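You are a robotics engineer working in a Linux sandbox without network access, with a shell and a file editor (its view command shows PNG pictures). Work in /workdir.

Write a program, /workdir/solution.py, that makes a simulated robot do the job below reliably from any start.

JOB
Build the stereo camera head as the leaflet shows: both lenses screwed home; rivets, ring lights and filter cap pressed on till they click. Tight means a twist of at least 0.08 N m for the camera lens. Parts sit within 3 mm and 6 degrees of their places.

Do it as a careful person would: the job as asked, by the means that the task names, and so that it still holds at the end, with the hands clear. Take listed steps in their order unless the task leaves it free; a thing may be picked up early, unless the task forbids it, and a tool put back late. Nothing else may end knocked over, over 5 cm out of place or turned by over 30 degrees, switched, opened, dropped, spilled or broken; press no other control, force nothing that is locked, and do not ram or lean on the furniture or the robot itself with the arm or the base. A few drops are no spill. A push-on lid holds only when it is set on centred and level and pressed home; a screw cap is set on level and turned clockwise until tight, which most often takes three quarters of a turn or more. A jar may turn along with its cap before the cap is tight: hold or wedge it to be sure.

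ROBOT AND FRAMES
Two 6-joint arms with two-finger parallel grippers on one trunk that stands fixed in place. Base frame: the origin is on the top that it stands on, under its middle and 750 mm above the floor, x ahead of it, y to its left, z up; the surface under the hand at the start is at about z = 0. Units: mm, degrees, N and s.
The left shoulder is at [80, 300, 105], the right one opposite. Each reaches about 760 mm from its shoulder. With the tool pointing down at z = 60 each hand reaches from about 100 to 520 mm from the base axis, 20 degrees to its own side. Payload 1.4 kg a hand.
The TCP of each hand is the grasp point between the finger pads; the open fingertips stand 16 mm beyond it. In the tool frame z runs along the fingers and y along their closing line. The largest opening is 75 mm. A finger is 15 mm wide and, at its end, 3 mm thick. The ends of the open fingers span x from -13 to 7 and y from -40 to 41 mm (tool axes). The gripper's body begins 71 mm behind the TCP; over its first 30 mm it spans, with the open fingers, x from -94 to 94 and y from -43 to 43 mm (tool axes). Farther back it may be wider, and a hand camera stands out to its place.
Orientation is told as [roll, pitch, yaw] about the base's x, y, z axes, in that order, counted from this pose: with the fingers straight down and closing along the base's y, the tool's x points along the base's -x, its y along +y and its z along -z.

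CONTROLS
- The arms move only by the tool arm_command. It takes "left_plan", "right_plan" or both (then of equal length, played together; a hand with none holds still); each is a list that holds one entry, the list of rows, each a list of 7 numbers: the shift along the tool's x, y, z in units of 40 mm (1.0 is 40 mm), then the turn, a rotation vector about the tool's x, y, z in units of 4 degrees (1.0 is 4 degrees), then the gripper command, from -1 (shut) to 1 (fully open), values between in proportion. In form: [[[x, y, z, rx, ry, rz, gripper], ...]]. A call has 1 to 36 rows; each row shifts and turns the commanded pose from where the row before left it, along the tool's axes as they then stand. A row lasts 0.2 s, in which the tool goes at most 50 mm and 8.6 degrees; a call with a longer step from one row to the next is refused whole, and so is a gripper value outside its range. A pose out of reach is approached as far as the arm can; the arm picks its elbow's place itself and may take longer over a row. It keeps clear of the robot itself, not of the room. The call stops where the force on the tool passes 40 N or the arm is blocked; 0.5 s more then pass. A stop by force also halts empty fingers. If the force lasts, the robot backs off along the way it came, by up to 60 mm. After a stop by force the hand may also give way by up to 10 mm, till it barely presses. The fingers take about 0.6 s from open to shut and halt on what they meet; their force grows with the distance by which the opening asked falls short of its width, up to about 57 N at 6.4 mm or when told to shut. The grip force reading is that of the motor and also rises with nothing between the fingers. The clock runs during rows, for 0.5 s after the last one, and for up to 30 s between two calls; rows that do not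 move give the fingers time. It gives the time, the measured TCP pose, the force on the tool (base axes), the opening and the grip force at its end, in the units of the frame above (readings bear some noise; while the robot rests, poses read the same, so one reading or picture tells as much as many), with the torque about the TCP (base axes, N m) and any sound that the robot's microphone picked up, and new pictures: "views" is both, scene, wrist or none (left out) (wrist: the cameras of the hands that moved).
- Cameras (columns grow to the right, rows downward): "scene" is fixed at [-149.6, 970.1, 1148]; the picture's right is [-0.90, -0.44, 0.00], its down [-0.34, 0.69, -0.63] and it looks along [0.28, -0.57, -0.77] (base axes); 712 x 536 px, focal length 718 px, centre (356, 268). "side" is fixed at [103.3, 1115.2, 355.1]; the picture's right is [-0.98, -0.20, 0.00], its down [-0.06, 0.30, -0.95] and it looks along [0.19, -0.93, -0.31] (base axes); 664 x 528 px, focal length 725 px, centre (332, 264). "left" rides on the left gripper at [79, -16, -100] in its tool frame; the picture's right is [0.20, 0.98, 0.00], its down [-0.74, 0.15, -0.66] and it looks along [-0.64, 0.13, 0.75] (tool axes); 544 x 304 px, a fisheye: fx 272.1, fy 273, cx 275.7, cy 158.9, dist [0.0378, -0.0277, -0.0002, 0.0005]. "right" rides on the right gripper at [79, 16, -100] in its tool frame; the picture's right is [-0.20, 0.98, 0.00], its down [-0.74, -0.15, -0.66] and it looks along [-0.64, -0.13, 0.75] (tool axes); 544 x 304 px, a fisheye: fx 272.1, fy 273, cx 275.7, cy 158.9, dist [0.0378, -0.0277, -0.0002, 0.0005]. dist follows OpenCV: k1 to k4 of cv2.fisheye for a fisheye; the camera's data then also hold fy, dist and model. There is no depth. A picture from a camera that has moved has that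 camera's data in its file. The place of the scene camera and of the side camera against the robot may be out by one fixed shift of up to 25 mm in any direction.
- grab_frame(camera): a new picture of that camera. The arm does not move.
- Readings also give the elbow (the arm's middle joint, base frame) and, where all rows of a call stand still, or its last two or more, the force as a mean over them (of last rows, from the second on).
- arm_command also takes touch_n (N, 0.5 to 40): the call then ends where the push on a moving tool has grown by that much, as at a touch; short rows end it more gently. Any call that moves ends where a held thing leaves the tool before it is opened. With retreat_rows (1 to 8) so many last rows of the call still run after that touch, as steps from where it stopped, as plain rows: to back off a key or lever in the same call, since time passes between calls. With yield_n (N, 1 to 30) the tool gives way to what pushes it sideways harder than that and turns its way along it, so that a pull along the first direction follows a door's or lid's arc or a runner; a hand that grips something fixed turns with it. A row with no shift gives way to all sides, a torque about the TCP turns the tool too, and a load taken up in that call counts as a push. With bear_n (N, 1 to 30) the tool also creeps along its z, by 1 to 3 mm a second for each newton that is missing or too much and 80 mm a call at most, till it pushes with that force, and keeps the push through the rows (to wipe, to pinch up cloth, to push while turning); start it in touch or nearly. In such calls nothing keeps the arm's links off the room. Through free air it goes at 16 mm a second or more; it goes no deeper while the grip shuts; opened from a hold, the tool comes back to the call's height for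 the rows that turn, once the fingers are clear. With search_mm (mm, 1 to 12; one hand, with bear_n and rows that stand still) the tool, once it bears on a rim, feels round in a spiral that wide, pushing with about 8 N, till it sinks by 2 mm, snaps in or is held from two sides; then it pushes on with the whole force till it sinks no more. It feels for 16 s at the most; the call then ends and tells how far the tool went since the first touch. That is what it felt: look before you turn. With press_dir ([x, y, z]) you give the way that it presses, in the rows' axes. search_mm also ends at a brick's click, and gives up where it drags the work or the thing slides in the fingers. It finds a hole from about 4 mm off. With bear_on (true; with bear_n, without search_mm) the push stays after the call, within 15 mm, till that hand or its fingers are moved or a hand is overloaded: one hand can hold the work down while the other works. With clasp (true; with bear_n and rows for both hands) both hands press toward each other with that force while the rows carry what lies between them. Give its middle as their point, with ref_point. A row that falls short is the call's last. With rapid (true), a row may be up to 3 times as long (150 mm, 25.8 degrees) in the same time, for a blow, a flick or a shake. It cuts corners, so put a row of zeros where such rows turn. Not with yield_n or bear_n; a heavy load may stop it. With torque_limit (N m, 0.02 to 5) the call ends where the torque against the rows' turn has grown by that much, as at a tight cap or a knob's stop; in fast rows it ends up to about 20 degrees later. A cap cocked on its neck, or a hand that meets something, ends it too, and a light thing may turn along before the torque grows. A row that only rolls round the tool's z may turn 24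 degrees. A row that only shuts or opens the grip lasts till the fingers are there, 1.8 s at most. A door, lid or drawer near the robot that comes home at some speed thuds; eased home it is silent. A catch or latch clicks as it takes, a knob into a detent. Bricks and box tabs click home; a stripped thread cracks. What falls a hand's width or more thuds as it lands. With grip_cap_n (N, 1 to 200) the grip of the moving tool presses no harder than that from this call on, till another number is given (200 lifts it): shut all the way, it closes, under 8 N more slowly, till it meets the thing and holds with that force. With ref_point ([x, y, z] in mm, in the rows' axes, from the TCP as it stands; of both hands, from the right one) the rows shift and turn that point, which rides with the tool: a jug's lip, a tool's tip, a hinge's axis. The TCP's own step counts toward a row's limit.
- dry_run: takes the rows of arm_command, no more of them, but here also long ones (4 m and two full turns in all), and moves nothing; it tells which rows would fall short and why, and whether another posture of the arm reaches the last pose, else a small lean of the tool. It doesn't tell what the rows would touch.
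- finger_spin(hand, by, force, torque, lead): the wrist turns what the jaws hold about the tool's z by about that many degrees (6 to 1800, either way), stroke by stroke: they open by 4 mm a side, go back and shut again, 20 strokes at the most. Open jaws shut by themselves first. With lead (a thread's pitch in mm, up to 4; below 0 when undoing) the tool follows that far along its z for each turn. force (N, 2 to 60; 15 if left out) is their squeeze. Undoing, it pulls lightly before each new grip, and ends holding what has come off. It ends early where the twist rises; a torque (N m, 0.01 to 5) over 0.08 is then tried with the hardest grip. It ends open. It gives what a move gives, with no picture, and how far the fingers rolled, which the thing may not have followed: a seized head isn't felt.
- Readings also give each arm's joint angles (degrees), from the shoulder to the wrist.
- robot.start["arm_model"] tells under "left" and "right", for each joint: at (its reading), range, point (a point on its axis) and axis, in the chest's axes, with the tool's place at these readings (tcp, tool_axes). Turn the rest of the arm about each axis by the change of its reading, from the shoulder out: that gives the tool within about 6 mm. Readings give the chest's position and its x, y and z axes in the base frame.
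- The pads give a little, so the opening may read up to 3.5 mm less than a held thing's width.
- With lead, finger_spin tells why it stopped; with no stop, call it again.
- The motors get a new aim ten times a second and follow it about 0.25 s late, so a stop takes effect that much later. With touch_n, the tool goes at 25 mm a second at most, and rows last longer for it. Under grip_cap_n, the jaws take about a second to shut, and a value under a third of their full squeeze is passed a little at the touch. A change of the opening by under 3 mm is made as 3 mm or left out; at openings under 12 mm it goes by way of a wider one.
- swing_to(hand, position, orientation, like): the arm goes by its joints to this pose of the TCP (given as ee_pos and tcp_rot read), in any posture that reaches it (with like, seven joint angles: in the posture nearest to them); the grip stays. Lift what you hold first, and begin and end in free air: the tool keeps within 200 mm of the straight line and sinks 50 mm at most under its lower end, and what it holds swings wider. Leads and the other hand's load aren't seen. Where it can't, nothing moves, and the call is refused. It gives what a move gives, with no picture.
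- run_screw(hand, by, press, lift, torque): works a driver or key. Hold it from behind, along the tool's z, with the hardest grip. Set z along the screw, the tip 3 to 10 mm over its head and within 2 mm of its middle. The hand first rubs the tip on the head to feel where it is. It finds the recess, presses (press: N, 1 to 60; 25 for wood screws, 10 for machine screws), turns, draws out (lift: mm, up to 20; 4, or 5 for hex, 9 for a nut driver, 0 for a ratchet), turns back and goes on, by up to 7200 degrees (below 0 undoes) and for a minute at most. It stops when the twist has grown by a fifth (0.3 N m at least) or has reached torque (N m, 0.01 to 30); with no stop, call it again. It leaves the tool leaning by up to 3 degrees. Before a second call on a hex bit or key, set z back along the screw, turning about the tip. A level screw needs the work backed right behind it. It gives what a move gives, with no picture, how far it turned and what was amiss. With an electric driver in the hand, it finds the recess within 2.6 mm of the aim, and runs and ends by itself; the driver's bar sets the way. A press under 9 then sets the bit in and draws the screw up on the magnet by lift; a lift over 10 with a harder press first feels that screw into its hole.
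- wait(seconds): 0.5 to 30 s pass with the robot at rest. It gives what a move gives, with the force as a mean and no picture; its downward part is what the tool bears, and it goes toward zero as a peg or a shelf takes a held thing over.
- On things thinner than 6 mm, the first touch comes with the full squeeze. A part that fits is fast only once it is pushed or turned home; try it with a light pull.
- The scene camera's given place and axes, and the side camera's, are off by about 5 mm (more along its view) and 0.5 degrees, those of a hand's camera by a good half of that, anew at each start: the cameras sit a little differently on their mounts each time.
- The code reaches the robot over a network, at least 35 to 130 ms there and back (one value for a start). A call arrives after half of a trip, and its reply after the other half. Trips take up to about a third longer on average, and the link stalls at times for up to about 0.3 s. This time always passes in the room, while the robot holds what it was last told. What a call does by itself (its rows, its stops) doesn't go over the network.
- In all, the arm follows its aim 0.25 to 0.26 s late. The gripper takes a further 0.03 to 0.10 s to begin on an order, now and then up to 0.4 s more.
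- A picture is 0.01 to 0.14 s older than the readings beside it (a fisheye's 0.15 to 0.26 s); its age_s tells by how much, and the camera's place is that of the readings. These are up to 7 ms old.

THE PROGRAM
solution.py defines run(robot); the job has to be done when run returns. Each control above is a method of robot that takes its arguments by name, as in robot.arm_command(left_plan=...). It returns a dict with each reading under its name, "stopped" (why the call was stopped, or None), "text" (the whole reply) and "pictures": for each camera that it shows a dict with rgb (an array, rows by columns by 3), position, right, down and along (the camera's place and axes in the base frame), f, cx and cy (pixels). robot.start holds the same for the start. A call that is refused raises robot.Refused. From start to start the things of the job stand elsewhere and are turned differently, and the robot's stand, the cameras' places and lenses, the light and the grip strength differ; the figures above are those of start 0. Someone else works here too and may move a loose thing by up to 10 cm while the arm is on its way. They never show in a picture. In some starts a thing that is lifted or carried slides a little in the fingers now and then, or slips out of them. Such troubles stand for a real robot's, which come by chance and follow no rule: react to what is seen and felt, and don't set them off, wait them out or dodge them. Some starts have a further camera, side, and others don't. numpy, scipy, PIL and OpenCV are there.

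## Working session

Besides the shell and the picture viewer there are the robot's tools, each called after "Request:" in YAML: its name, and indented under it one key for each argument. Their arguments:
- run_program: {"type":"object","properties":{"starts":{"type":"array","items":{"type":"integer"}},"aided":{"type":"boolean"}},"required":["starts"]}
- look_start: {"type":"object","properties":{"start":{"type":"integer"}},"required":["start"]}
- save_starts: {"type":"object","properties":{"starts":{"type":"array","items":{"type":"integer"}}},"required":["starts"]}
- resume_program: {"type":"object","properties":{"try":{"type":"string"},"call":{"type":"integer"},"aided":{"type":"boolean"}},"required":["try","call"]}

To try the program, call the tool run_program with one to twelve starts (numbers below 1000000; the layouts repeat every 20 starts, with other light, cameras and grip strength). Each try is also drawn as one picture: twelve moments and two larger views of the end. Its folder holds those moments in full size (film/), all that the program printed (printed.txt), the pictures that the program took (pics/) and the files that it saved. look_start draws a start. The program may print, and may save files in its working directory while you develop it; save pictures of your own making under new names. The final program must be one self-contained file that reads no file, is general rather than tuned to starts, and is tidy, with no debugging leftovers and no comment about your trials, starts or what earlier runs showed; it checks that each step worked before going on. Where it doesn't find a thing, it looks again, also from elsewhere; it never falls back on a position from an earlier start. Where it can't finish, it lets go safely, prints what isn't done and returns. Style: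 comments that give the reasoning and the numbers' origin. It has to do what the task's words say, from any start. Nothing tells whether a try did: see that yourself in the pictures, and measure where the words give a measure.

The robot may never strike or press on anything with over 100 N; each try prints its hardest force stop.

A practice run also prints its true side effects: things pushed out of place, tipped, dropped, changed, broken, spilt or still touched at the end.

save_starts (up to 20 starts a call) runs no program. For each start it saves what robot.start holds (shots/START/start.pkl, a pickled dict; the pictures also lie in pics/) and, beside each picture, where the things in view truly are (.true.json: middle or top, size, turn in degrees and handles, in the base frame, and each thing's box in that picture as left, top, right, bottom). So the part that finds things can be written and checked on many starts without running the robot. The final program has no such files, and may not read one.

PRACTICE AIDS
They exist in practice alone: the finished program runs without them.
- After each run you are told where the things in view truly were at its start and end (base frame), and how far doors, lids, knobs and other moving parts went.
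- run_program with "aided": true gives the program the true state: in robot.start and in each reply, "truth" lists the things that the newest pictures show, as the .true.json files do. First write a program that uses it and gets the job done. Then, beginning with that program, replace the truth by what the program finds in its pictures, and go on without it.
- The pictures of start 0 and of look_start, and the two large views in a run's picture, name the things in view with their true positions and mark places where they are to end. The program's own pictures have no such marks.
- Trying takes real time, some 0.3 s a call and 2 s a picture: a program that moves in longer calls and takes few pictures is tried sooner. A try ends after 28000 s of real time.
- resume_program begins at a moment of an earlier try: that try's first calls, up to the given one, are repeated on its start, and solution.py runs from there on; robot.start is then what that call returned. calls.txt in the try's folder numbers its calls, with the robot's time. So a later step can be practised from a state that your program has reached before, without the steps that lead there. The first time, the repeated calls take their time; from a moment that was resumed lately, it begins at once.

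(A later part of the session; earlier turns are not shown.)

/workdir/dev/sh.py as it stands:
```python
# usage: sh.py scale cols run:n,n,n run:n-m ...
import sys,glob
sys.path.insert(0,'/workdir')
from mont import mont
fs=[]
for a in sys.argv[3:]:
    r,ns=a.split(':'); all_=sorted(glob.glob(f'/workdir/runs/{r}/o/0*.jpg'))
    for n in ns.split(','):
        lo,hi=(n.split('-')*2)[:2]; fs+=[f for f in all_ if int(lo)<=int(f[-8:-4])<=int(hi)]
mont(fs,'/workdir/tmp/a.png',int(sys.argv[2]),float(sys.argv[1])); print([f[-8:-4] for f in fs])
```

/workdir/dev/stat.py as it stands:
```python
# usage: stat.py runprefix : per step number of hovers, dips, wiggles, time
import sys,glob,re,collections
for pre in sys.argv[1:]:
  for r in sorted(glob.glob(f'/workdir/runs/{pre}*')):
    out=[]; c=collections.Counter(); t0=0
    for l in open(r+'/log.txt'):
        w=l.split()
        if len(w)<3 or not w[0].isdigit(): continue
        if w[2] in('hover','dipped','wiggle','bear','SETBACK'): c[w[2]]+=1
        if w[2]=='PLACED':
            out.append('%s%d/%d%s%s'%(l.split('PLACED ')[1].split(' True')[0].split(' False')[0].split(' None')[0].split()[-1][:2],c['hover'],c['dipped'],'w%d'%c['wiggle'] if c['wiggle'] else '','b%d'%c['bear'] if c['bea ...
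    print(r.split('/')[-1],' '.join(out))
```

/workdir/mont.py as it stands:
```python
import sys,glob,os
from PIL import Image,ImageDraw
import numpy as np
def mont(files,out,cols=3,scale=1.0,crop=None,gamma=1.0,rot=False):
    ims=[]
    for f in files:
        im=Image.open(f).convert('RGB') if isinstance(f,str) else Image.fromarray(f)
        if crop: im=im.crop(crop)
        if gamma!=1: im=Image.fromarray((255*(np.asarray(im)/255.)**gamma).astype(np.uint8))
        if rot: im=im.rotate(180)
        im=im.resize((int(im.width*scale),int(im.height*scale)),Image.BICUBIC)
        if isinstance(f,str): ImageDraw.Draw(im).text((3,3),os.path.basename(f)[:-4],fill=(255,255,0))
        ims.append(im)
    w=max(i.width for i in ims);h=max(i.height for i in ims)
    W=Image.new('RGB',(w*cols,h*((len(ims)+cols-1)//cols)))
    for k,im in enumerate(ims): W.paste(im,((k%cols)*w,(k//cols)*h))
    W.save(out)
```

Request:
run_program:
  starts: [101,90,94,77,99,83,96,85,71,73,86,78]

```text
start 101: the program ran to its end; ended at 1283 s after 759 calls; force stops 0; side effects: none; picture: runs/031_start101/film.png
truly, at the start (base frame, mm): camera housing middle [278.0, 71.0, 21.0], turned 62.0 degrees; dot projector middle [186.0, 538.0, 25.0], turned -86.0 degrees; face plate middle [319.0, 447.0, 28.0], turned -91.0 degrees; sensor board middle [250.0, 520.0, 18.0], turned -86.0 degrees; lens mount middle [191.0, 474.0, 17.0], turned -86.0 degrees; sensor board middle [257.0, 430.0, 20.0], turned -86.0 degrees; lens mount middle [196.0, 408.0, 17.0], turned -86.0 degrees; push rivet middle [218.0, -145.0, 21.0], turned -90.0 degrees; push rivet middle [218.0, -195.0, 21.0], turned -90.0 degrees; push rivet middle [218.0, -245.0, 21.0], turned -90.0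 degrees; push rivet middle [218.0, -295.0, 21.0], turned -90.0 degrees; camera lens middle [300.0, -160.0, 22.0], turned -90.0 degrees; camera lens middle [300.0, -226.0, 22.0], turned -90.0 degrees; ring light middle [366.0, -172.0, 10.0], turned -90.0 degrees; ring light middle [366.0, -268.0, 10.0], turned -90.0 degrees; filter cap middle [300.0, -288.0, 12.0], turned -90.0 degrees
truly, at the end (base frame, mm): camera housing middle [224.0, -27.0, 21.0], turned 3.0 degrees; dot projector middle [224.0, -27.0, 39.0], turned 93.0 degrees; face plate middle [224.0, -27.0, 52.0], turned -177.0 degrees; sensor board middle [274.0, -25.0, 28.0], turned -178.0 degrees; lens mount middle [273.0, -25.0, 42.0], turned -178.0 degrees; sensor board middle [174.0, -30.0, 28.0], turned -178.0 degrees; lens mount middle [174.0, -29.0, 42.0], turned -179.0 degrees; push rivet middle [132.0, 1.0, 44.0], turned -57.0 degrees; push rivet middle [315.0, -56.0, 44.0], turned -85.0 degrees; push rivet middle [135.0, -63.0, 44.0], turned 13.0 degrees; push rivet middle [313.0, 9.0, 44.0], turned -132.0 degrees; camera lens middle [174.0, -29.0, 65.0], turned -60.0 degrees; camera lens middle [273.0, -25.0, 65.0], turned -59.0 degrees; ring light middle [174.0, -29.0, 52.0], turned -89.0 degrees; ring light middle [273.0, -25.0, 52.0], turned -119.0 degrees; filter cap middle [224.0, -27.0, 54.0], turned -29.0 degrees
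ALL DONE

start 90: the program ran to its end; ended at 1257 s after 691 calls; force stops 0; side effects: none; picture: runs/031_start90/film.png
truly, at the start (base frame, mm): camera housing middle [267.0, 105.0, 21.0], turned -31.0 degrees; dot projector middle [235.0, 503.0, 25.0], turned -83.0 degrees; face plate middle [395.0, 454.0, 28.0], turned -83.0 degrees; sensor board middle [300.0, 488.0, 18.0], turned -83.0 degrees; lens mount middle [243.0, 440.0, 17.0], turned -83.0 degrees; sensor board middle [311.0, 399.0, 18.0], turned -83.0 degrees; lens mount middle [251.0, 374.0, 17.0], turned -83.0 degrees; push rivet middle [260.0, -182.0, 21.0], turned -90.0 degrees; push rivet middle [260.0, -232.0, 21.0], turned -90.0 degrees; push rivet middle [260.0, -282.0, 21.0], turned -90.0 degrees; push rivet middle [260.0, -332.0, 21.0], turned -90.0 degrees; camera lens middle [342.0, -197.0, 22.0], turned -90.0 degrees; camera lens middle [342.0, -263.0, 22.0], turned -90.0 degrees; ring light middle [408.0, -209.0, 10.0], turned -90.0 degrees; ring light middle [408.0, -305.0, 10.0], turned -90.0 degrees; filter cap middle [342.0, -325.0, 12.0], turned -90.0 degrees
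truly, at the end (base frame, mm): camera housing middle [217.0, -63.0, 21.0], turned 29.0 degrees; dot projector middle [217.0, -63.0, 39.0], turned 119.0 degrees; face plate middle [217.0, -63.0, 52.0], turned 29.0 degrees; sensor board middle [173.0, -87.0, 28.0], turned -151.0 degrees; lens mount middle [173.0, -87.0, 42.0], turned -153.0 degrees; sensor board middle [261.0, -39.0, 28.0], turned -151.0 degrees; lens mount middle [261.0, -38.0, 42.0], turned -151.0 degrees; push rivet middle [153.0, -135.0, 44.0], turned -72.0 degrees; push rivet middle [280.0, 9.0, 44.0], turned -85.0 degrees; push rivet middle [122.0, -78.0, 44.0], turned -13.0 degrees; push rivet middle [311.0, -47.0, 44.0], turned -43.0 degrees; camera lens middle [173.0, -87.0, 65.0], turned -106.0 degrees; camera lens middle [261.0, -38.0, 65.0], turned -44.0 degrees; ring light middle [174.0, -87.0, 52.0], turned -104.0 degrees; ring light middle [261.0, -39.0, 52.0], turned -29.0 degrees; filter cap middle [217.0, -63.0, 54.0], turned -45.0 degrees
ALL DONE

start 94: the program ran to its end; ended at 1469 s after 816 calls; force stops 0; side effects: none; picture: runs/031_start94/film.png
truly, at the start (base frame, mm): camera housing middle [228.0, 288.0, 21.0], turned -110.0 degrees; dot projector middle [245.0, 658.0, 25.0], turned -90.0 degrees; face plate middle [332.0, 512.0, 27.0], turned -92.0 degrees; sensor board middle [307.0, 635.0, 18.0], turned -90.0 degrees; lens mount middle [245.0, 594.0, 17.0], turned -90.0 degrees; sensor board middle [307.0, 545.0, 19.0], turned -90.0 degrees; lens mount middle [245.0, 528.0, 17.0], turned -90.0 degrees; push rivet middle [267.0, -54.0, 21.0], turned -88.0 degrees; push rivet middle [269.0, -104.0, 21.0], turned -88.0 degrees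; push rivet middle [271.0, -154.0, 21.0], turned -88.0 degrees; push rivet middle [273.0, -204.0, 21.0], turned -88.0 degrees; camera lens middle [350.0, -65.0, 22.0], turned -88.0 degrees; camera lens middle [352.0, -131.0, 22.0], turned -88.0 degrees; ring light middle [416.0, -75.0, 10.0], turned -88.0 degrees; ring light middle [420.0, -171.0, 10.0], turned -88.0 degrees; filter cap middle [355.0, -193.0, 12.0], turned -88.0 degrees
truly, at the end (base frame, mm): camera housing middle [201.0, 75.0, 21.0], turned 160.0 degrees; dot projector middle [201.0, 75.0, 39.0], turned 161.0 degrees; face plate middle [201.0, 75.0, 52.0], turned 160.0 degrees; sensor board middle [248.0, 58.0, 28.0], turned 159.0 degrees; lens mount middle [248.0, 59.0, 42.0], turned 160.0 degrees; sensor board middle [154.0, 92.0, 28.0], turned 160.0 degrees; lens mount middle [153.0, 92.0, 42.0], turned 162.0 degrees; push rivet middle [105.0, 75.0, 44.0], turned -32.0 degrees; push rivet middle [297.0, 76.0, 44.0], turned 29.0 degrees; push rivet middle [275.0, 14.0, 44.0], turned -77.0 degrees; push rivet middle [127.0, 136.0, 44.0], turned -123.0 degrees; camera lens middle [248.0, 59.0, 65.0], turned -94.0 degrees; camera lens middle [153.0, 92.0, 65.0], turned -63.0 degrees; ring light middle [248.0, 58.0, 52.0], turned -49.0 degrees; ring light middle [154.0, 91.0, 52.0], turned -35.0 degrees; filter cap middle [201.0, 75.0, 54.0], turned -125.0 degrees
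ALL DONE

start 77: the program ran to its end; ended at 1317 s after 764 calls; force stops 0; side effects: none; picture: runs/031_start77/film.png
truly, at the start (base frame, mm): camera housing middle [227.0, 214.0, 21.0], turned 67.0 degrees; dot projector middle [244.0, 594.0, 25.0], turned -92.0 degrees; face plate middle [343.0, 605.0, 26.0], turned 79.0 degrees; sensor board middle [305.0, 570.0, 19.0], turned -92.0 degrees; lens mount middle [242.0, 530.0, 17.0], turned -92.0 degrees; sensor board middle [303.0, 480.0, 18.0], turned -92.0 degrees; lens mount middle [240.0, 464.0, 17.0], turned -92.0 degrees; push rivet middle [262.0, -101.0, 21.0], turned -86.0 degrees; push rivet middle [265.0, -151.0, 21.0], turned -86.0 degrees; push rivet middle [269.0, -200.0, 21.0], turned -86.0 degrees; push rivet middle [273.0, -250.0, 21.0], turned -86.0 degrees; camera lens middle [345.0, -109.0, 22.0], turned -86.0 degrees; camera lens middle [350.0, -175.0, 22.0], turned -86.0 degrees; ring light middle [411.0, -116.0, 10.0], turned -86.0 degrees; ring light middle [419.0, -212.0, 10.0], turned -86.0 degrees; filter cap middle [354.0, -237.0, 12.0], turned -86.0 degrees
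truly, at the end (base frame, mm): camera housing middle [174.0, -22.0, 21.0], turned 67.0 degrees; dot projector middle [174.0, -22.0, 39.0], turned 68.0 degrees; face plate middle [174.0, -22.0, 52.0], turned -113.0 degrees; lens mount middle [194.0, 25.0, 42.0], turned -114.0 degrees; sensor board middle [193.0, 24.0, 28.0], turned -115.0 degrees; lens mount middle [155.0, -68.0, 42.0], turned -115.0 degrees; push rivet middle [179.0, 74.0, 44.0], turned -106.0 degrees; push rivet middle [169.0, -118.0, 44.0], turned -61.0 degrees; push rivet middle [239.0, 49.0, 44.0], turned -106.0 degrees; push rivet middle [109.0, -93.0, 44.0], turned -31.0 degrees; camera lens middle [194.0, 25.0, 65.0], turned -93.0 degrees; camera lens middle [155.0, -68.0, 65.0], turned -93.0 degrees; ring light middle [155.0, -68.0, 52.0], turned -91.0 degrees; ring light middle [193.0, 24.0, 52.0], turned -91.0 degrees; filter cap middle [174.0, -22.0, 54.0], turned -91.0 degrees; sensor tray middle [332.0, 524.0, 9.0], turned -92.0 degrees
ALL DONE

start 99: the program ran to its end; ended at 1337 s after 770 calls; force stops 0; side effects: none; picture: runs/031_start99/film.png
truly, at the start (base frame, mm): camera housing middle [246.0, 139.0, 21.0], turned -109.0 degrees; dot projector middle [232.0, 593.0, 25.0], turned -80.0 degrees; face plate middle [331.0, 532.0, 29.0], turned -85.0 degrees; sensor board middle [297.0, 581.0, 18.0], turned -80.0 degrees; lens mount middle [243.0, 530.0, 17.0], turned -80.0 degrees; sensor board middle [312.0, 493.0, 18.0], turned -80.0 degrees; lens mount middle [254.0, 465.0, 17.0], turned -80.0 degrees; push rivet middle [259.0, -125.0, 21.0], turned -85.0 degrees; push rivet middle [263.0, -175.0, 21.0], turned -85.0 degrees; push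 rivet middle [267.0, -224.0, 21.0], turned -85.0 degrees; push rivet middle [272.0, -274.0, 21.0], turned -85.0 degrees; camera lens middle [342.0, -133.0, 22.0], turned -85.0 degrees; camera lens middle [347.0, -198.0, 22.0], turned -85.0 degrees; ring light middle [408.0, -139.0, 10.0], turned -85.0 degrees; ring light middle [417.0, -234.0, 10.0], turned -85.0 degrees; filter cap middle [353.0, -260.0, 12.0], turned -85.0 degrees
truly, at the end (base frame, mm): camera housing middle [163.0, -14.0, 21.0], turned -109.0 degrees; dot projector middle [162.0, -14.0, 39.0], turned 71.0 degrees; face plate middle [163.0, -14.0, 52.0], turned 71.0 degrees; sensor board middle [179.0, 33.0, 28.0], turned -109.0 degrees; lens mount middle [179.0, 33.0, 42.0], turned -110.0 degrees; lens mount middle [146.0, -62.0, 42.0], turned -110.0 degrees; push rivet middle [161.0, 82.0, 44.0], turned -44.0 degrees; push rivet middle [164.0, -110.0, 44.0], turned -41.0 degrees; push rivet middle [223.0, 61.0, 44.0], turned 32.0 degrees; push rivet middle [102.0, -89.0, 44.0], turned -11.0 degrees; camera lens middle [179.0, 33.0, 65.0], turned -109.0 degrees; camera lens middle [146.0, -62.0, 65.0], turned -106.0 degrees; ring light middle [179.0, 33.0, 52.0], turned -103.0 degrees; ring light middle [146.0, -61.0, 52.0], turned -103.0 degrees; filter cap middle [162.0, -14.0, 54.0], turned -104.0 degrees; sensor tray middle [332.0, 542.0, 9.0], turned -80.0 degrees
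ALL DONE

start 83: the program ran to its end; ended at 1312 s after 784 calls; force stops 0; side effects: none; picture: runs/031_start83/film.png
truly, at the start (base frame, mm): camera housing middle [222.0, 79.0, 21.0], turned -159.0 degrees; dot projector middle [240.0, 460.0, 25.0], turned -93.0 degrees; face plate middle [380.0, 388.0, 28.0], turned 124.0 degrees; sensor board middle [300.0, 434.0, 18.0], turned -92.0 degrees; lens mount middle [237.0, 396.0, 17.0], turned -93.0 degrees; sensor board middle [296.0, 344.0, 18.0], turned -93.0 degrees; lens mount middle [234.0, 330.0, 17.0], turned -93.0 degrees; push rivet middle [277.0, -273.0, 21.0], turned -95.0 degrees; push rivet middle [273.0, -322.0, 21.0], turned -95.0 degrees; push rivet middle [269.0, -372.0, 21.0], turned -95.0 degrees; push rivet middle [265.0, -422.0, 21.0], turned -95.0 degrees; camera lens middle [358.0, -294.0, 22.0], turned -95.0 degrees; camera lens middle [352.0, -360.0, 22.0], turned -95.0 degrees; ring light middle [422.0, -311.0, 10.0], turned -95.0 degrees; ring light middle [415.0, -407.0, 10.0], turned -95.0 degrees; filter cap middle [347.0, -422.0, 12.0], turned -95.0 degrees
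truly, at the end (base frame, mm): camera housing middle [225.0, -43.0, 21.0], turned -159.0 degrees; dot projector middle [225.0, -43.0, 39.0], turned -159.0 degrees; face plate middle [224.0, -43.0, 52.0], turned -159.0 degrees; sensor board middle [178.0, -61.0, 28.0], turned -161.0 degrees; lens mount middle [272.0, -26.0, 42.0], turned -159.0 degrees; sensor board middle [272.0, -25.0, 28.0], turned -158.0 degrees; lens mount middle [178.0, -61.0, 42.0], turned -161.0 degrees; push rivet middle [129.0, -45.0, 44.0], turned -17.0 degrees; push rivet middle [321.0, -41.0, 44.0], turned -48.0 degrees; push rivet middle [152.0, -105.0, 44.0], turned -15.0 degrees; push rivet middle [298.0, 20.0, 44.0], turned -16.0 degrees; camera lens middle [178.0, -61.0, 65.0], turned -33.0 degrees; camera lens middle [272.0, -26.0, 65.0], turned -45.0 degrees; ring light middle [177.0, -61.0, 52.0], turned -30.0 degrees; ring light middle [271.0, -25.0, 52.0], turned 27.0 degrees; filter cap middle [225.0, -43.0, 54.0], turned 1.0 degrees
ALL DONE

start 96: the program ran to its end; ended at 1200 s after 708 calls; force stops 0; side effects: none; picture: runs/031_start96/film.png
truly, at the start (base frame, mm): camera housing middle [324.0, 115.0, 21.0], turned 142.0 degrees; dot projector middle [237.0, 519.0, 25.0], turned -90.0 degrees; face plate middle [369.0, 523.0, 27.0], turned -135.0 degrees; sensor board middle [299.0, 497.0, 18.0], turned -90.0 degrees; lens mount middle [237.0, 455.0, 17.0], turned -90.0 degrees; sensor board middle [299.0, 407.0, 18.0], turned -90.0 degrees; lens mount middle [237.0, 389.0, 17.0], turned -90.0 degrees; push rivet middle [276.0, -204.0, 21.0], turned -93.0 degrees; push rivet middle [273.0, -254.0, 21.0], turned -93.0 degrees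; push rivet middle [271.0, -304.0, 21.0], turned -93.0 degrees; push rivet middle [268.0, -354.0, 21.0], turned -93.0 degrees; camera lens middle [357.0, -224.0, 22.0], turned -93.0 degrees; camera lens middle [354.0, -290.0, 22.0], turned -93.0 degrees; ring light middle [423.0, -240.0, 10.0], turned -93.0 degrees; ring light middle [417.0, -336.0, 10.0], turned -93.0 degrees; filter cap middle [350.0, -352.0, 12.0], turned -93.0 degrees
truly, at the end (base frame, mm): camera housing middle [237.0, -54.0, 21.0], turned -158.0 degrees; dot projector middle [237.0, -54.0, 39.0], turned 113.0 degrees; face plate middle [238.0, -54.0, 52.0], turned -158.0 degrees; sensor board middle [284.0, -35.0, 28.0], turned -157.0 degrees; lens mount middle [191.0, -73.0, 42.0], turned -160.0 degrees; sensor board middle [191.0, -73.0, 28.0], turned -159.0 degrees; lens mount middle [284.0, -35.0, 42.0], turned -157.0 degrees; push rivet middle [333.0, -49.0, 44.0], turned -69.0 degrees; push rivet middle [141.0, -58.0, 44.0], turned -40.0 degrees; push rivet middle [308.0, 11.0, 44.0], turned -41.0 degrees; push rivet middle [166.0, -118.0, 44.0], turned -11.0 degrees; camera lens middle [284.0, -35.0, 65.0], turned -114.0 degrees; camera lens middle [191.0, -73.0, 65.0], turned -28.0 degrees; ring light middle [284.0, -35.0, 52.0], turned -115.0 degrees; ring light middle [192.0, -73.0, 52.0], turned 55.0 degrees; filter cap middle [237.0, -54.0, 54.0], turned -55.0 degrees
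ALL DONE

start 85: the program ran to its end; ended at 1265 s after 742 calls; force stops 0; side effects: none; picture: runs/031_start85/film.png
truly, at the start (base frame, mm): camera housing middle [299.0, 218.0, 21.0], turned 42.0 degrees; dot projector middle [240.0, 645.0, 25.0], turned -92.0 degrees; face plate middle [375.0, 669.0, 28.0], turned 99.0 degrees; sensor board middle [301.0, 619.0, 18.0], turned -92.0 degrees; lens mount middle [237.0, 581.0, 17.0], turned -92.0 degrees; sensor board middle [297.0, 529.0, 18.0], turned -92.0 degrees; lens mount middle [234.0, 515.0, 17.0], turned -92.0 degrees; push rivet middle [273.0, -73.0, 21.0], turned -93.0 degrees; push rivet middle [270.0, -123.0, 21.0], turned -93.0 degrees; push rivet middle [267.0, -173.0, 21.0], turned -93.0 degrees; push rivet middle [264.0, -223.0, 21.0], turned -93.0 degrees; camera lens middle [354.0, -93.0, 22.0], turned -93.0 degrees; camera lens middle [350.0, -159.0, 22.0], turned -93.0 degrees; ring light middle [419.0, -109.0, 10.0], turned -93.0 degrees; ring light middle [414.0, -204.0, 10.0], turned -93.0 degrees; filter cap middle [347.0, -221.0, 12.0], turned -93.0 degrees
truly, at the end (base frame, mm): camera housing middle [183.0, -9.0, 21.0], turned 72.0 degrees; dot projector middle [183.0, -9.0, 39.0], turned 73.0 degrees; face plate middle [183.0, -8.0, 52.0], turned -108.0 degrees; sensor board middle [168.0, -56.0, 28.0], turned -110.0 degrees; lens mount middle [168.0, -56.0, 42.0], turned -110.0 degrees; sensor board middle [199.0, 39.0, 28.0], turned -107.0 degrees; lens mount middle [199.0, 39.0, 42.0], turned -109.0 degrees; push rivet middle [125.0, -85.0, 44.0], turned -64.0 degrees; push rivet middle [242.0, 67.0, 44.0], turned -140.0 degrees;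 push rivet middle [186.0, -105.0, 44.0], turned -81.0 degrees; push rivet middle [180.0, 87.0, 44.0], turned -83.0 degrees; camera lens middle [168.0, -56.0, 65.0], turned -112.0 degrees; camera lens middle [199.0, 39.0, 65.0], turned -112.0 degrees; ring light middle [168.0, -56.0, 52.0], turned -110.0 degrees; ring light middle [199.0, 39.0, 52.0], turned -111.0 degrees; filter cap middle [183.0, -9.0, 54.0], turned -110.0 degrees
ALL DONE

start 71: the program ran to its end; ended at 1206 s after 703 calls; force stops 0; side effects: none; picture: runs/031_start71/film.png
truly, at the start (base frame, mm): camera housing middle [278.0, 126.0, 21.0], turned -42.0 degrees; dot projector middle [239.0, 565.0, 25.0], turned -91.0 degrees; face plate middle [344.0, 409.0, 25.0], turned -100.0 degrees; sensor board middle [301.0, 541.0, 18.0], turned -91.0 degrees; lens mount middle [239.0, 501.0, 17.0], turned -91.0 degrees; sensor board middle [300.0, 451.0, 19.0], turned -91.0 degrees; lens mount middle [238.0, 435.0, 17.0], turned -91.0 degrees; push rivet middle [260.0, -140.0, 21.0], turned -87.0 degrees; push rivet middle [262.0, -190.0, 21.0], turned -87.0 degrees; push rivet middle [265.0, -240.0, 21.0], turned -87.0 degrees; push rivet middle [268.0, -290.0, 21.0], turned -87.0 degrees; camera lens middle [343.0, -151.0, 22.0], turned -87.0 degrees; camera lens middle [346.0, -217.0, 22.0], turned -87.0 degrees; ring light middle [409.0, -159.0, 10.0], turned -87.0 degrees; ring light middle [414.0, -255.0, 10.0], turned -87.0 degrees; filter cap middle [349.0, -279.0, 12.0], turned -87.0 degrees
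truly, at the end (base frame, mm): camera housing middle [164.0, -18.0, 21.0], turned -102.0 degrees; dot projector middle [164.0, -18.0, 39.0], turned 78.0 degrees; face plate middle [164.0, -18.0, 52.0], turned 78.0 degrees; sensor board middle [153.0, -67.0, 28.0], turned -103.0 degrees; lens mount middle [153.0, -67.0, 42.0], turned -104.0 degrees; sensor board middle [175.0, 30.0, 28.0], turned -102.0 degrees; lens mount middle [174.0, 30.0, 42.0], turned -103.0 degrees; push rivet middle [151.0, 77.0, 44.0], turned -8.0 degrees; push rivet middle [177.0, -114.0, 44.0], turned -52.0 degrees; push rivet middle [215.0, 63.0, 44.0], turned -82.0 degrees; push rivet middle [113.0, -100.0, 44.0], turned -7.0 degrees; camera lens middle [174.0, 30.0, 65.0], turned -70.0 degrees; camera lens middle [153.0, -67.0, 65.0], turned -102.0 degrees; ring light middle [175.0, 31.0, 52.0], turned -99.0 degrees; ring light middle [154.0, -67.0, 52.0], turned -99.0 degrees; filter cap middle [164.0, -18.0, 54.0], turned -23.0 degrees
ALL DONE

start 73: the program ran to its end; ended at 1342 s after 753 calls; force stops 0; side effects: none; picture: runs/031_start73/film.png
truly, at the start (base frame, mm): camera housing middle [306.0, 136.0, 21.0], turned 133.0 degrees; dot projector middle [244.0, 588.0, 25.0], turned -89.0 degrees; face plate middle [397.0, 522.0, 28.0], turned -89.0 degrees; sensor board middle [306.0, 566.0, 18.0], turned -89.0 degrees; lens mount middle [245.0, 524.0, 17.0], turned -89.0 degrees; sensor board middle [308.0, 476.0, 18.0], turned -89.0 degrees; lens mount middle [246.0, 458.0, 17.0], turned -89.0 degrees; push rivet middle [266.0, -169.0, 21.0], turned -91.0 degrees; push rivet middle [265.0, -219.0, 21.0], turned -91.0 degrees; push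 rivet middle [264.0, -269.0, 21.0], turned -91.0 degrees; push rivet middle [264.0, -319.0, 21.0], turned -91.0 degrees; camera lens middle [348.0, -186.0, 22.0], turned -91.0 degrees; camera lens middle [347.0, -252.0, 22.0], turned -91.0 degrees; ring light middle [413.0, -198.0, 10.0], turned -91.0 degrees; ring light middle [412.0, -294.0, 10.0], turned -91.0 degrees; filter cap middle [346.0, -314.0, 12.0], turned -91.0 degrees
truly, at the end (base frame, mm): camera housing middle [190.0, -27.0, 21.0], turned 104.0 degrees; dot projector middle [190.0, -27.0, 39.0], turned 105.0 degrees; face plate middle [190.0, -27.0, 52.0], turned 105.0 degrees; sensor board middle [178.0, 21.0, 28.0], turned -74.0 degrees; lens mount middle [177.0, 22.0, 42.0], turned -75.0 degrees; sensor board middle [203.0, -75.0, 28.0], turned -77.0 degrees; lens mount middle [202.0, -75.0, 42.0], turned -77.0 degrees; push rivet middle [181.0, -123.0, 44.0], turned -72.0 degrees; push rivet middle [199.0, 69.0, 44.0], turned -76.0 degrees; push rivet middle [244.0, -107.0, 44.0], turned -46.0 degrees; push rivet middle [136.0, 52.0, 44.0], turned -1.0 degrees; camera lens middle [202.0, -75.0, 65.0], turned -93.0 degrees; camera lens middle [177.0, 22.0, 65.0], turned -16.0 degrees; ring light middle [202.0, -75.0, 52.0], turned -106.0 degrees; ring light middle [177.0, 22.0, 52.0], turned -17.0 degrees; filter cap middle [190.0, -27.0, 54.0], turned -31.0 degrees
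ALL DONE

start 86: the program ran to its end; ended at 1177 s after 694 calls; force stops 0; side effects: none; picture: runs/031_start86/film.png
truly, at the start (base frame, mm): camera housing middle [248.0, 75.0, 21.0], turned 19.0 degrees; dot projector middle [250.0, 544.0, 25.0], turned -94.0 degrees; face plate middle [397.0, 523.0, 26.0], turned 120.0 degrees; sensor board middle [311.0, 517.0, 18.0], turned -94.0 degrees; lens mount middle [246.0, 480.0, 17.0], turned -94.0 degrees; sensor board middle [305.0, 427.0, 18.0], turned -94.0 degrees; lens mount middle [242.0, 414.0, 17.0], turned -94.0 degrees; push rivet middle [271.0, -150.0, 21.0], turned -93.0 degrees; push rivet middle [269.0, -200.0, 21.0], turned -93.0 degrees; push rivet middle [266.0, -250.0, 21.0], turned -93.0 degrees; push rivet middle [263.0, -300.0, 21.0], turned -93.0 degrees; camera lens middle [352.0, -170.0, 22.0], turned -93.0 degrees; camera lens middle [349.0, -236.0, 22.0], turned -93.0 degrees; ring light middle [418.0, -185.0, 10.0], turned -93.0 degrees; ring light middle [413.0, -281.0, 10.0], turned -93.0 degrees; filter cap middle [346.0, -297.0, 12.0], turned -93.0 degrees
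truly, at the end (base frame, mm): camera housing middle [213.0, -50.0, 21.0], turned 20.0 degrees; dot projector middle [214.0, -50.0, 39.0], turned 110.0 degrees; face plate middle [213.0, -50.0, 52.0], turned 20.0 degrees; sensor board middle [167.0, -67.0, 28.0], turned -159.0 degrees; lens mount middle [167.0, -67.0, 42.0], turned -161.0 degrees; sensor board middle [261.0, -33.0, 28.0], turned -162.0 degrees; lens mount middle [261.0, -33.0, 42.0], turned -162.0 degrees; push rivet middle [117.0, -51.0, 44.0], turned -56.0 degrees; push rivet middle [310.0, -50.0, 44.0], turned -72.0 degrees; push rivet middle [139.0, -112.0, 44.0], turned -42.0 degrees; push rivet middle [288.0, 11.0, 44.0], turned -104.0 degrees; camera lens middle [167.0, -67.0, 65.0], turned -104.0 degrees; camera lens middle [261.0, -33.0, 65.0], turned -118.0 degrees; ring light middle [166.0, -67.0, 52.0], turned -102.0 degrees; ring light middle [260.0, -34.0, 52.0], turned -43.0 degrees; filter cap middle [214.0, -50.0, 54.0], turned -43.0 degrees
ALL DONE

start 78: the program ran to its end; ended at 1330 s after 766 calls; force stops 0; side effects: none; picture: runs/031_start78/film.png
truly, at the start (base frame, mm): camera housing middle [234.0, 87.0, 21.0], turned 89.0 degrees; dot projector middle [242.0, 525.0, 25.0], turned -89.0 degrees; face plate middle [354.0, 382.0, 27.0], turned -76.0 degrees; sensor board middle [304.0, 503.0, 18.0], turned -89.0 degrees; lens mount middle [242.0, 461.0, 17.0], turned -89.0 degrees; sensor board middle [305.0, 413.0, 19.0], turned -89.0 degrees; lens mount middle [243.0, 395.0, 17.0], turned -89.0 degrees; push rivet middle [264.0, -221.0, 21.0], turned -86.0 degrees; push rivet middle [268.0, -270.0, 21.0], turned -86.0 degrees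; push rivet middle [272.0, -320.0, 21.0], turned -86.0 degrees; push rivet middle [275.0, -370.0, 21.0], turned -86.0 degrees; camera lens middle [347.0, -229.0, 22.0], turned -86.0 degrees; camera lens middle [352.0, -295.0, 22.0], turned -86.0 degrees; ring light middle [414.0, -236.0, 10.0], turned -86.0 degrees; ring light middle [421.0, -332.0, 10.0], turned -86.0 degrees; filter cap middle [357.0, -357.0, 12.0], turned -86.0 degrees
truly, at the end (base frame, mm): camera housing middle [181.0, -26.0, 21.0], turned 74.0 degrees; dot projector middle [181.0, -26.0, 39.0], turned 74.0 degrees; face plate middle [181.0, -25.0, 52.0], turned 74.0 degrees; sensor board middle [195.0, 22.0, 28.0], turned -107.0 degrees; lens mount middle [194.0, 22.0, 42.0], turned -107.0 degrees; sensor board middle [168.0, -74.0, 28.0], turned -106.0 degrees; lens mount middle [168.0, -73.0, 42.0], turned -107.0 degrees; push rivet middle [174.0, 70.0, 44.0], turned -24.0 degrees; push rivet middle [188.0, -122.0, 44.0], turned -23.0 degrees; push rivet middle [237.0, 53.0, 44.0], turned -23.0 degrees; push rivet middle [125.0, -104.0, 44.0], turned 6.0 degrees; camera lens middle [194.0, 22.0, 65.0], turned -8.0 degrees; camera lens middle [168.0, -73.0, 65.0], turned -26.0 degrees; ring light middle [194.0, 23.0, 52.0], turned -101.0 degrees; ring light middle [167.0, -73.0, 52.0], turned -10.0 degrees; filter cap middle [181.0, -26.0, 54.0], turned 63.0 degrees
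ALL DONE
```

```bash
cd /workdir && python dev/stat.py 031 | cut -c1-200; grep -E 'SETBACK|LOST' runs/031_start*/log.txt | cut -c1-170; grep -h 'PLACED sensor' runs/031_start{77,99}/log.txt; for d in runs/031_*; do echo $d $(grep -o -E 'heard: [a-z, ]*' $d/log.txt | sort | uniq -c | tr -s ' ' | tr '\n' ' '); done; grep -h stroke runs/031_*/log.txt | awk '$4>=1080 {print $5, $6}' | sort -n | awk '{a[NR]=$0} END{print a[1], "|", a[int(NR/4)], "|", a[int(NR/2)], "|", a[NR], NR}'
```

```text
031_start101 bo2/1 bo3/3 mo1/2 mo2/1 pr6/5 pl3/2w8 ri3/3b3 ri3/1b3 ri2/2b3 ri3/1b3 le2/1 le2/1 ca2/1b1 li2/1b4 li2/1b5
031_start71 bo2/1 bo2/1 mo3/1 mo1/2 pr7/9 pl1/1 ri3/1b3 ri2/3b3 ri3/2b3 ri2/2b3 le2/1 le3/1 ca3/1b2 li2/1b5 li2/1b4
031_start73 bo3/1 bo2/1 mo2/1 mo1/1 pr3/3 pl3/1 ri2/2b2 ri1/1b3 ri2/1b3 ri2/1b3 le2/1 le2/1 ca3/1b2 li7/8b4 li1/1b4
031_start77 bo2/1 bo2/1 mo3/1 mo3/2 pr3/3 pl1/2w9 ri2/1b3 ri2/2b4 ri3/8b2 ri2/2b3 le6/3 le1/1 ca3/1b2 li2/1b4 li2/1b4
031_start78 bo2/1 bo2/1 mo3/1 mo2/1 pr4/3 pl2/2w6 ri3/2b3 ri1/4b3 ri10/7b3 ri2/1b3 le3/1 le2/1 ca3/1b2 li1/1b4 li5/5b4
031_start83 bo2/1 bo2/1 mo1/1 mo2/1 pr2/1 pl3/2w1 ri5/6b3 ri3/1b3 ri4/6b3 ri2/1b4 le3/1 le2/1 ca3/2b6 li1/1b4 li2/1b5
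031_start85 bo2/1 bo1/2 mo2/1 mo3/1 pr6/7 pl2/2w8 ri4/4b3 ri1/2b3 ri2/1b3 ri3/1b3 le2/1 le2/1 ca2/1b3 li2/1b4 li2/1b4
031_start86 bo1/1 bo2/2 mo1/1 mo2/1 pr2/1 pl1/1 ri2/1b2 ri2/2b3 ri3/1b3 ri3/1b3 le3/1 le2/1 ca3/1b2 li2/1b4 li2/2w1b5
031_start90 bo2/1 bo2/2 mo3/1 mo2/2 pr2/1 pl3/1 ri2/2b3 ri2/1b3 ri2/2b3 ri2/1b3 le2/1 le2/1 ca3/1b5 li3/1b4 li4/3b4
031_start94 bo3/1 bo1/1 mo3/1 mo1/1 pr4/3 pl3/1 ri8/6b3 ri3/1b3 ri3/1b3 ri2/1b3 le3/1 le3/1 ca3/3b2 li4/6b4 li3/1b4
031_start96 bo1/1 bo2/1 mo2/1 mo2/1 pr2/3 pl3/1 ri2/1b3 ri4/7b3 ri3/2b3 ri3/1b3 le2/1 le2/1 ca2/1b4 li1/1b4 li3/1b4
031_start99 bo3/1 bo2/1 mo3/1 mo2/1 pr4/3 pl3/1 ri3/4b3 ri2/2b3 ri3/5b3 ri1/1b3 le3/1 le3/1 ca3/1b1 li2/1b4 li3/1b4
runs/031_start101/log.txt: 255   402 SETBACK the dot projector has slid in the fingers
runs/031_start73/log.txt:  98   148 SETBACK the left arm was stopped: stopped in row 6 (left hand): the held thing left the tool; the commanded pose is now the measured o
runs/031_start73/log.txt:  98   148 LOST housing [243.98  56.93  34.01]
runs/031_start73/log.txt: 305   504 SETBACK the face plate has slid in the fingers
runs/031_start83/log.txt: 209   310 LOST lens mount [354.14 423.48  -0.07]
runs/031_start83/log.txt: 209   310 SETBACK the lens mount isn't where it was
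runs/031_start83/log.txt: 714  1201 LOST ring light [ 406.83 -414.75    3.42]
runs/031_start83/log.txt: 714  1201 SETBACK the ring light isn't where it was
runs/031_start85/log.txt: 200   306 SETBACK the left arm was stopped: stopped in row 20 (left hand): the held thing left the tool; the commanded pose is now the measured 
runs/031_start85/log.txt: 200   306 LOST lens mount [257.29  73.53 100.47]
runs/031_start86/log.txt: 264   408 LOST face plate [223.05 144.34   0.43]
runs/031_start86/log.txt: 264   408 SETBACK the face plate isn't where it was
runs/031_start94/log.txt: 370   622 SETBACK the rivet has slid in the fingers
runs/031_start94/log.txt: 376   636 LOST rivet [ 268.26 -104.59    6.04]
runs/031_start99/log.txt:  41    56 LOST lens [209.75 194.38   5.99]
runs/031_start99/log.txt: 504   811 SETBACK the lens has slid in the fingers
 161   245 PLACED sensor board True [ 0.08  0.07  0.12  0.25 -0.1   0.21] 26.22
 190   295 PLACED sensor board True [ 0.54 -0.42  0.34  0.31 -0.18 -0.35] 26.44
 170   259 PLACED sensor board True [ 0.4  -0.25  0.25  0.23 -0.05  0.15] 26.35
 200   308 PLACED sensor board True [-0.28 -0.35  0.26  0.29 -0.12 -0.36] 26.36
runs/031_start101 1 heard: pop 8 heard: snap
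runs/031_start71 7 heard: snap
runs/031_start73 7 heard: snap
runs/031_start77 7 heard: snap
runs/031_start78 7 heard: snap
runs/031_start83 7 heard: snap
runs/031_start85 7 heard: snap 1 heard: thud
runs/031_start86 2 heard: pop 9 heard: snap
runs/031_start90 7 heard: snap
runs/031_start94 7 heard: snap
runs/031_start96 7 heard: snap
runs/031_start99 7 heard: snap
0.08 18.00 | 0.15 18.00 | 0.17 27.00 | 0.28 18.00 80
```

```bash
cd /workdir && f(){ echo "== $1"; grep -v -E 'head pan|  \. ' runs/031_start$1/log.txt | awk -v a=$2 -v b=$3 '$1>=a && $1<=b' | grep -E -v ' share ' | cut -c1-150; }; f 85 190 216; f 94 362 392; f 99 495 520; f 101 245 260; f 73 292 312; grep -E 'rivet share' runs/031_start94/log.txt | awk '$1>=366 && $1<=371' | cut -c1-140;  grep -E 'lens share' runs/031_start99/log.txt | awk '$1>=496 && $1<=504' | cut -c1-140; python dev/sh.py 0.62 4 031_start85:198-212 031_start94:366-371 031_start99:496-512
```

```text
== 85
 196   298 at grasp [-1.25  0.05  0.7   0.2  -0.05  0.16]
 197   300 gripped 40.90 50.10
 199   301 in hand [ 0.04 -1.23 19.82] 0.72
 199   301 seat cost 27.75 -19.89
 200   306   !! arm_command stopped in row 20 (left hand): the held thing left the tool; the commanded pose is now the measured one heard: thud|stoppe
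 200   306 SETBACK the left arm was stopped: stopped in row 20 (left hand): the held thing left the tool; the commanded pose is now the measured one
 200   306 LOST lens mount [257.29  73.53 100.47]
 206   312     TURNED 0.50 0.80 [ -0.06  -0.08   0.06   1.68   0.8  111.19]
 206   312 FOUND lens mount [296.69 115.92  -1.94] -94.43 1.13
 209   316 CONFIRM lens mount True
 209   316 grasp lens mount 16.73 0 -4.30 1.18 [0]
 216   325 at grasp [ 0.63  0.05  0.85 -0.37 -0.24  0.1 ]
== 94
 366   613     stray 0.53 [ 2.54 -1.66 -0.05 -4.07 -7.49 -0.05]
 366   613 hover 2.66 [ 2.55 -0.84  2.98 -3.72 -7.67  0.28]
 370   622     stray 0.52 [-3.36  1.48  0.46  3.84  9.56  0.3 ]
 370   622 SETBACK the rivet has slid in the fingers
 376   636 LOST rivet [ 268.26 -104.59    6.04]
 380   640 FOUND rivet [ 268.32 -104.4     8.09] 0.00 0.80
 383   644 CONFIRM rivet True
 383   644 grasp rivet 1.61 0 40.00 0.69 [0]
 391   655 at grasp [ 0.88  0.21 -1.49  0.1   0.34 -0.21]
== 99
 495   792 at grasp [-0.37 -1.12  0.3  -0.02  0.1  -0.03]
 496   793 gripped 25.20 56.90
 498   795     stray 0.45 [  1.37   5.57 -14.52  -3.04   1.7    0.  ]
 498   795 in hand [ 0.4   0.63 45.77] 0.43
 504   811 SETBACK the lens has slid in the fingers
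 505   812 grasp lens 4.97 0 -70.00 0.00 [0]
 513   821 at grasp [-0.62  0.89  0.34 -0.1  -0.13 -0.21]
 514   823 gripped 25.20 57.40
 516   824 in hand [ 0.05  0.62 28.89] 0.90
 516   824 seat cost 3.56 61.82
 519   833 STATE over 10 wall 1543.49 cpu 45.03
== 101
 245   378 in hand [ 0.22 -1.05 27.57] 0.78
 245   378 seat cost 11.95 -88.08
 249   389     stray 0.37 [-0.02  7.   -5.24  3.13 -1.48  0.2 ]
 249   389 STATE over 4 wall 680.40 cpu 31.19
 255   402 SETBACK the dot projector has slid in the fingers
 256   404 grasp dot projector 0.01 0 -24.00 0.00 [0]
== 73
 292   473 in hand [-0.02 40.1  25.21] 1.23
 292   473 seat cost 5.94 -75.02
 296   484     stray 0.26 [ 0.37 -0.41 -5.04 -0.8  -0.52 -0.64]
 298   486 STATE over 5 wall 848.76 cpu 28.61
 305   504 SETBACK the face plate has slid in the fingers
 306   506 grasp face plate 26.35 0 91.12 0.97 [0]
 366   613     rivet share 0.78 n 19 tint 0.32 0.90 [ 2.52 -1.64 -0.08 -3.94 -7.45 -0.05]
 370   622     rivet share 0.74 n 18 tint 0.13 0.37 [-3.83  1.77 -0.21  3.07  8.89  0.35]
 498   795     lens share 0.74 n 84 tint 0.44 0.16 [  1.01   0.19 -16.79   0.69  -1.14   0.02]
['0199', '0206', '0209', '0212', '0366', '0370', '0498', '0508', '0510']
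```

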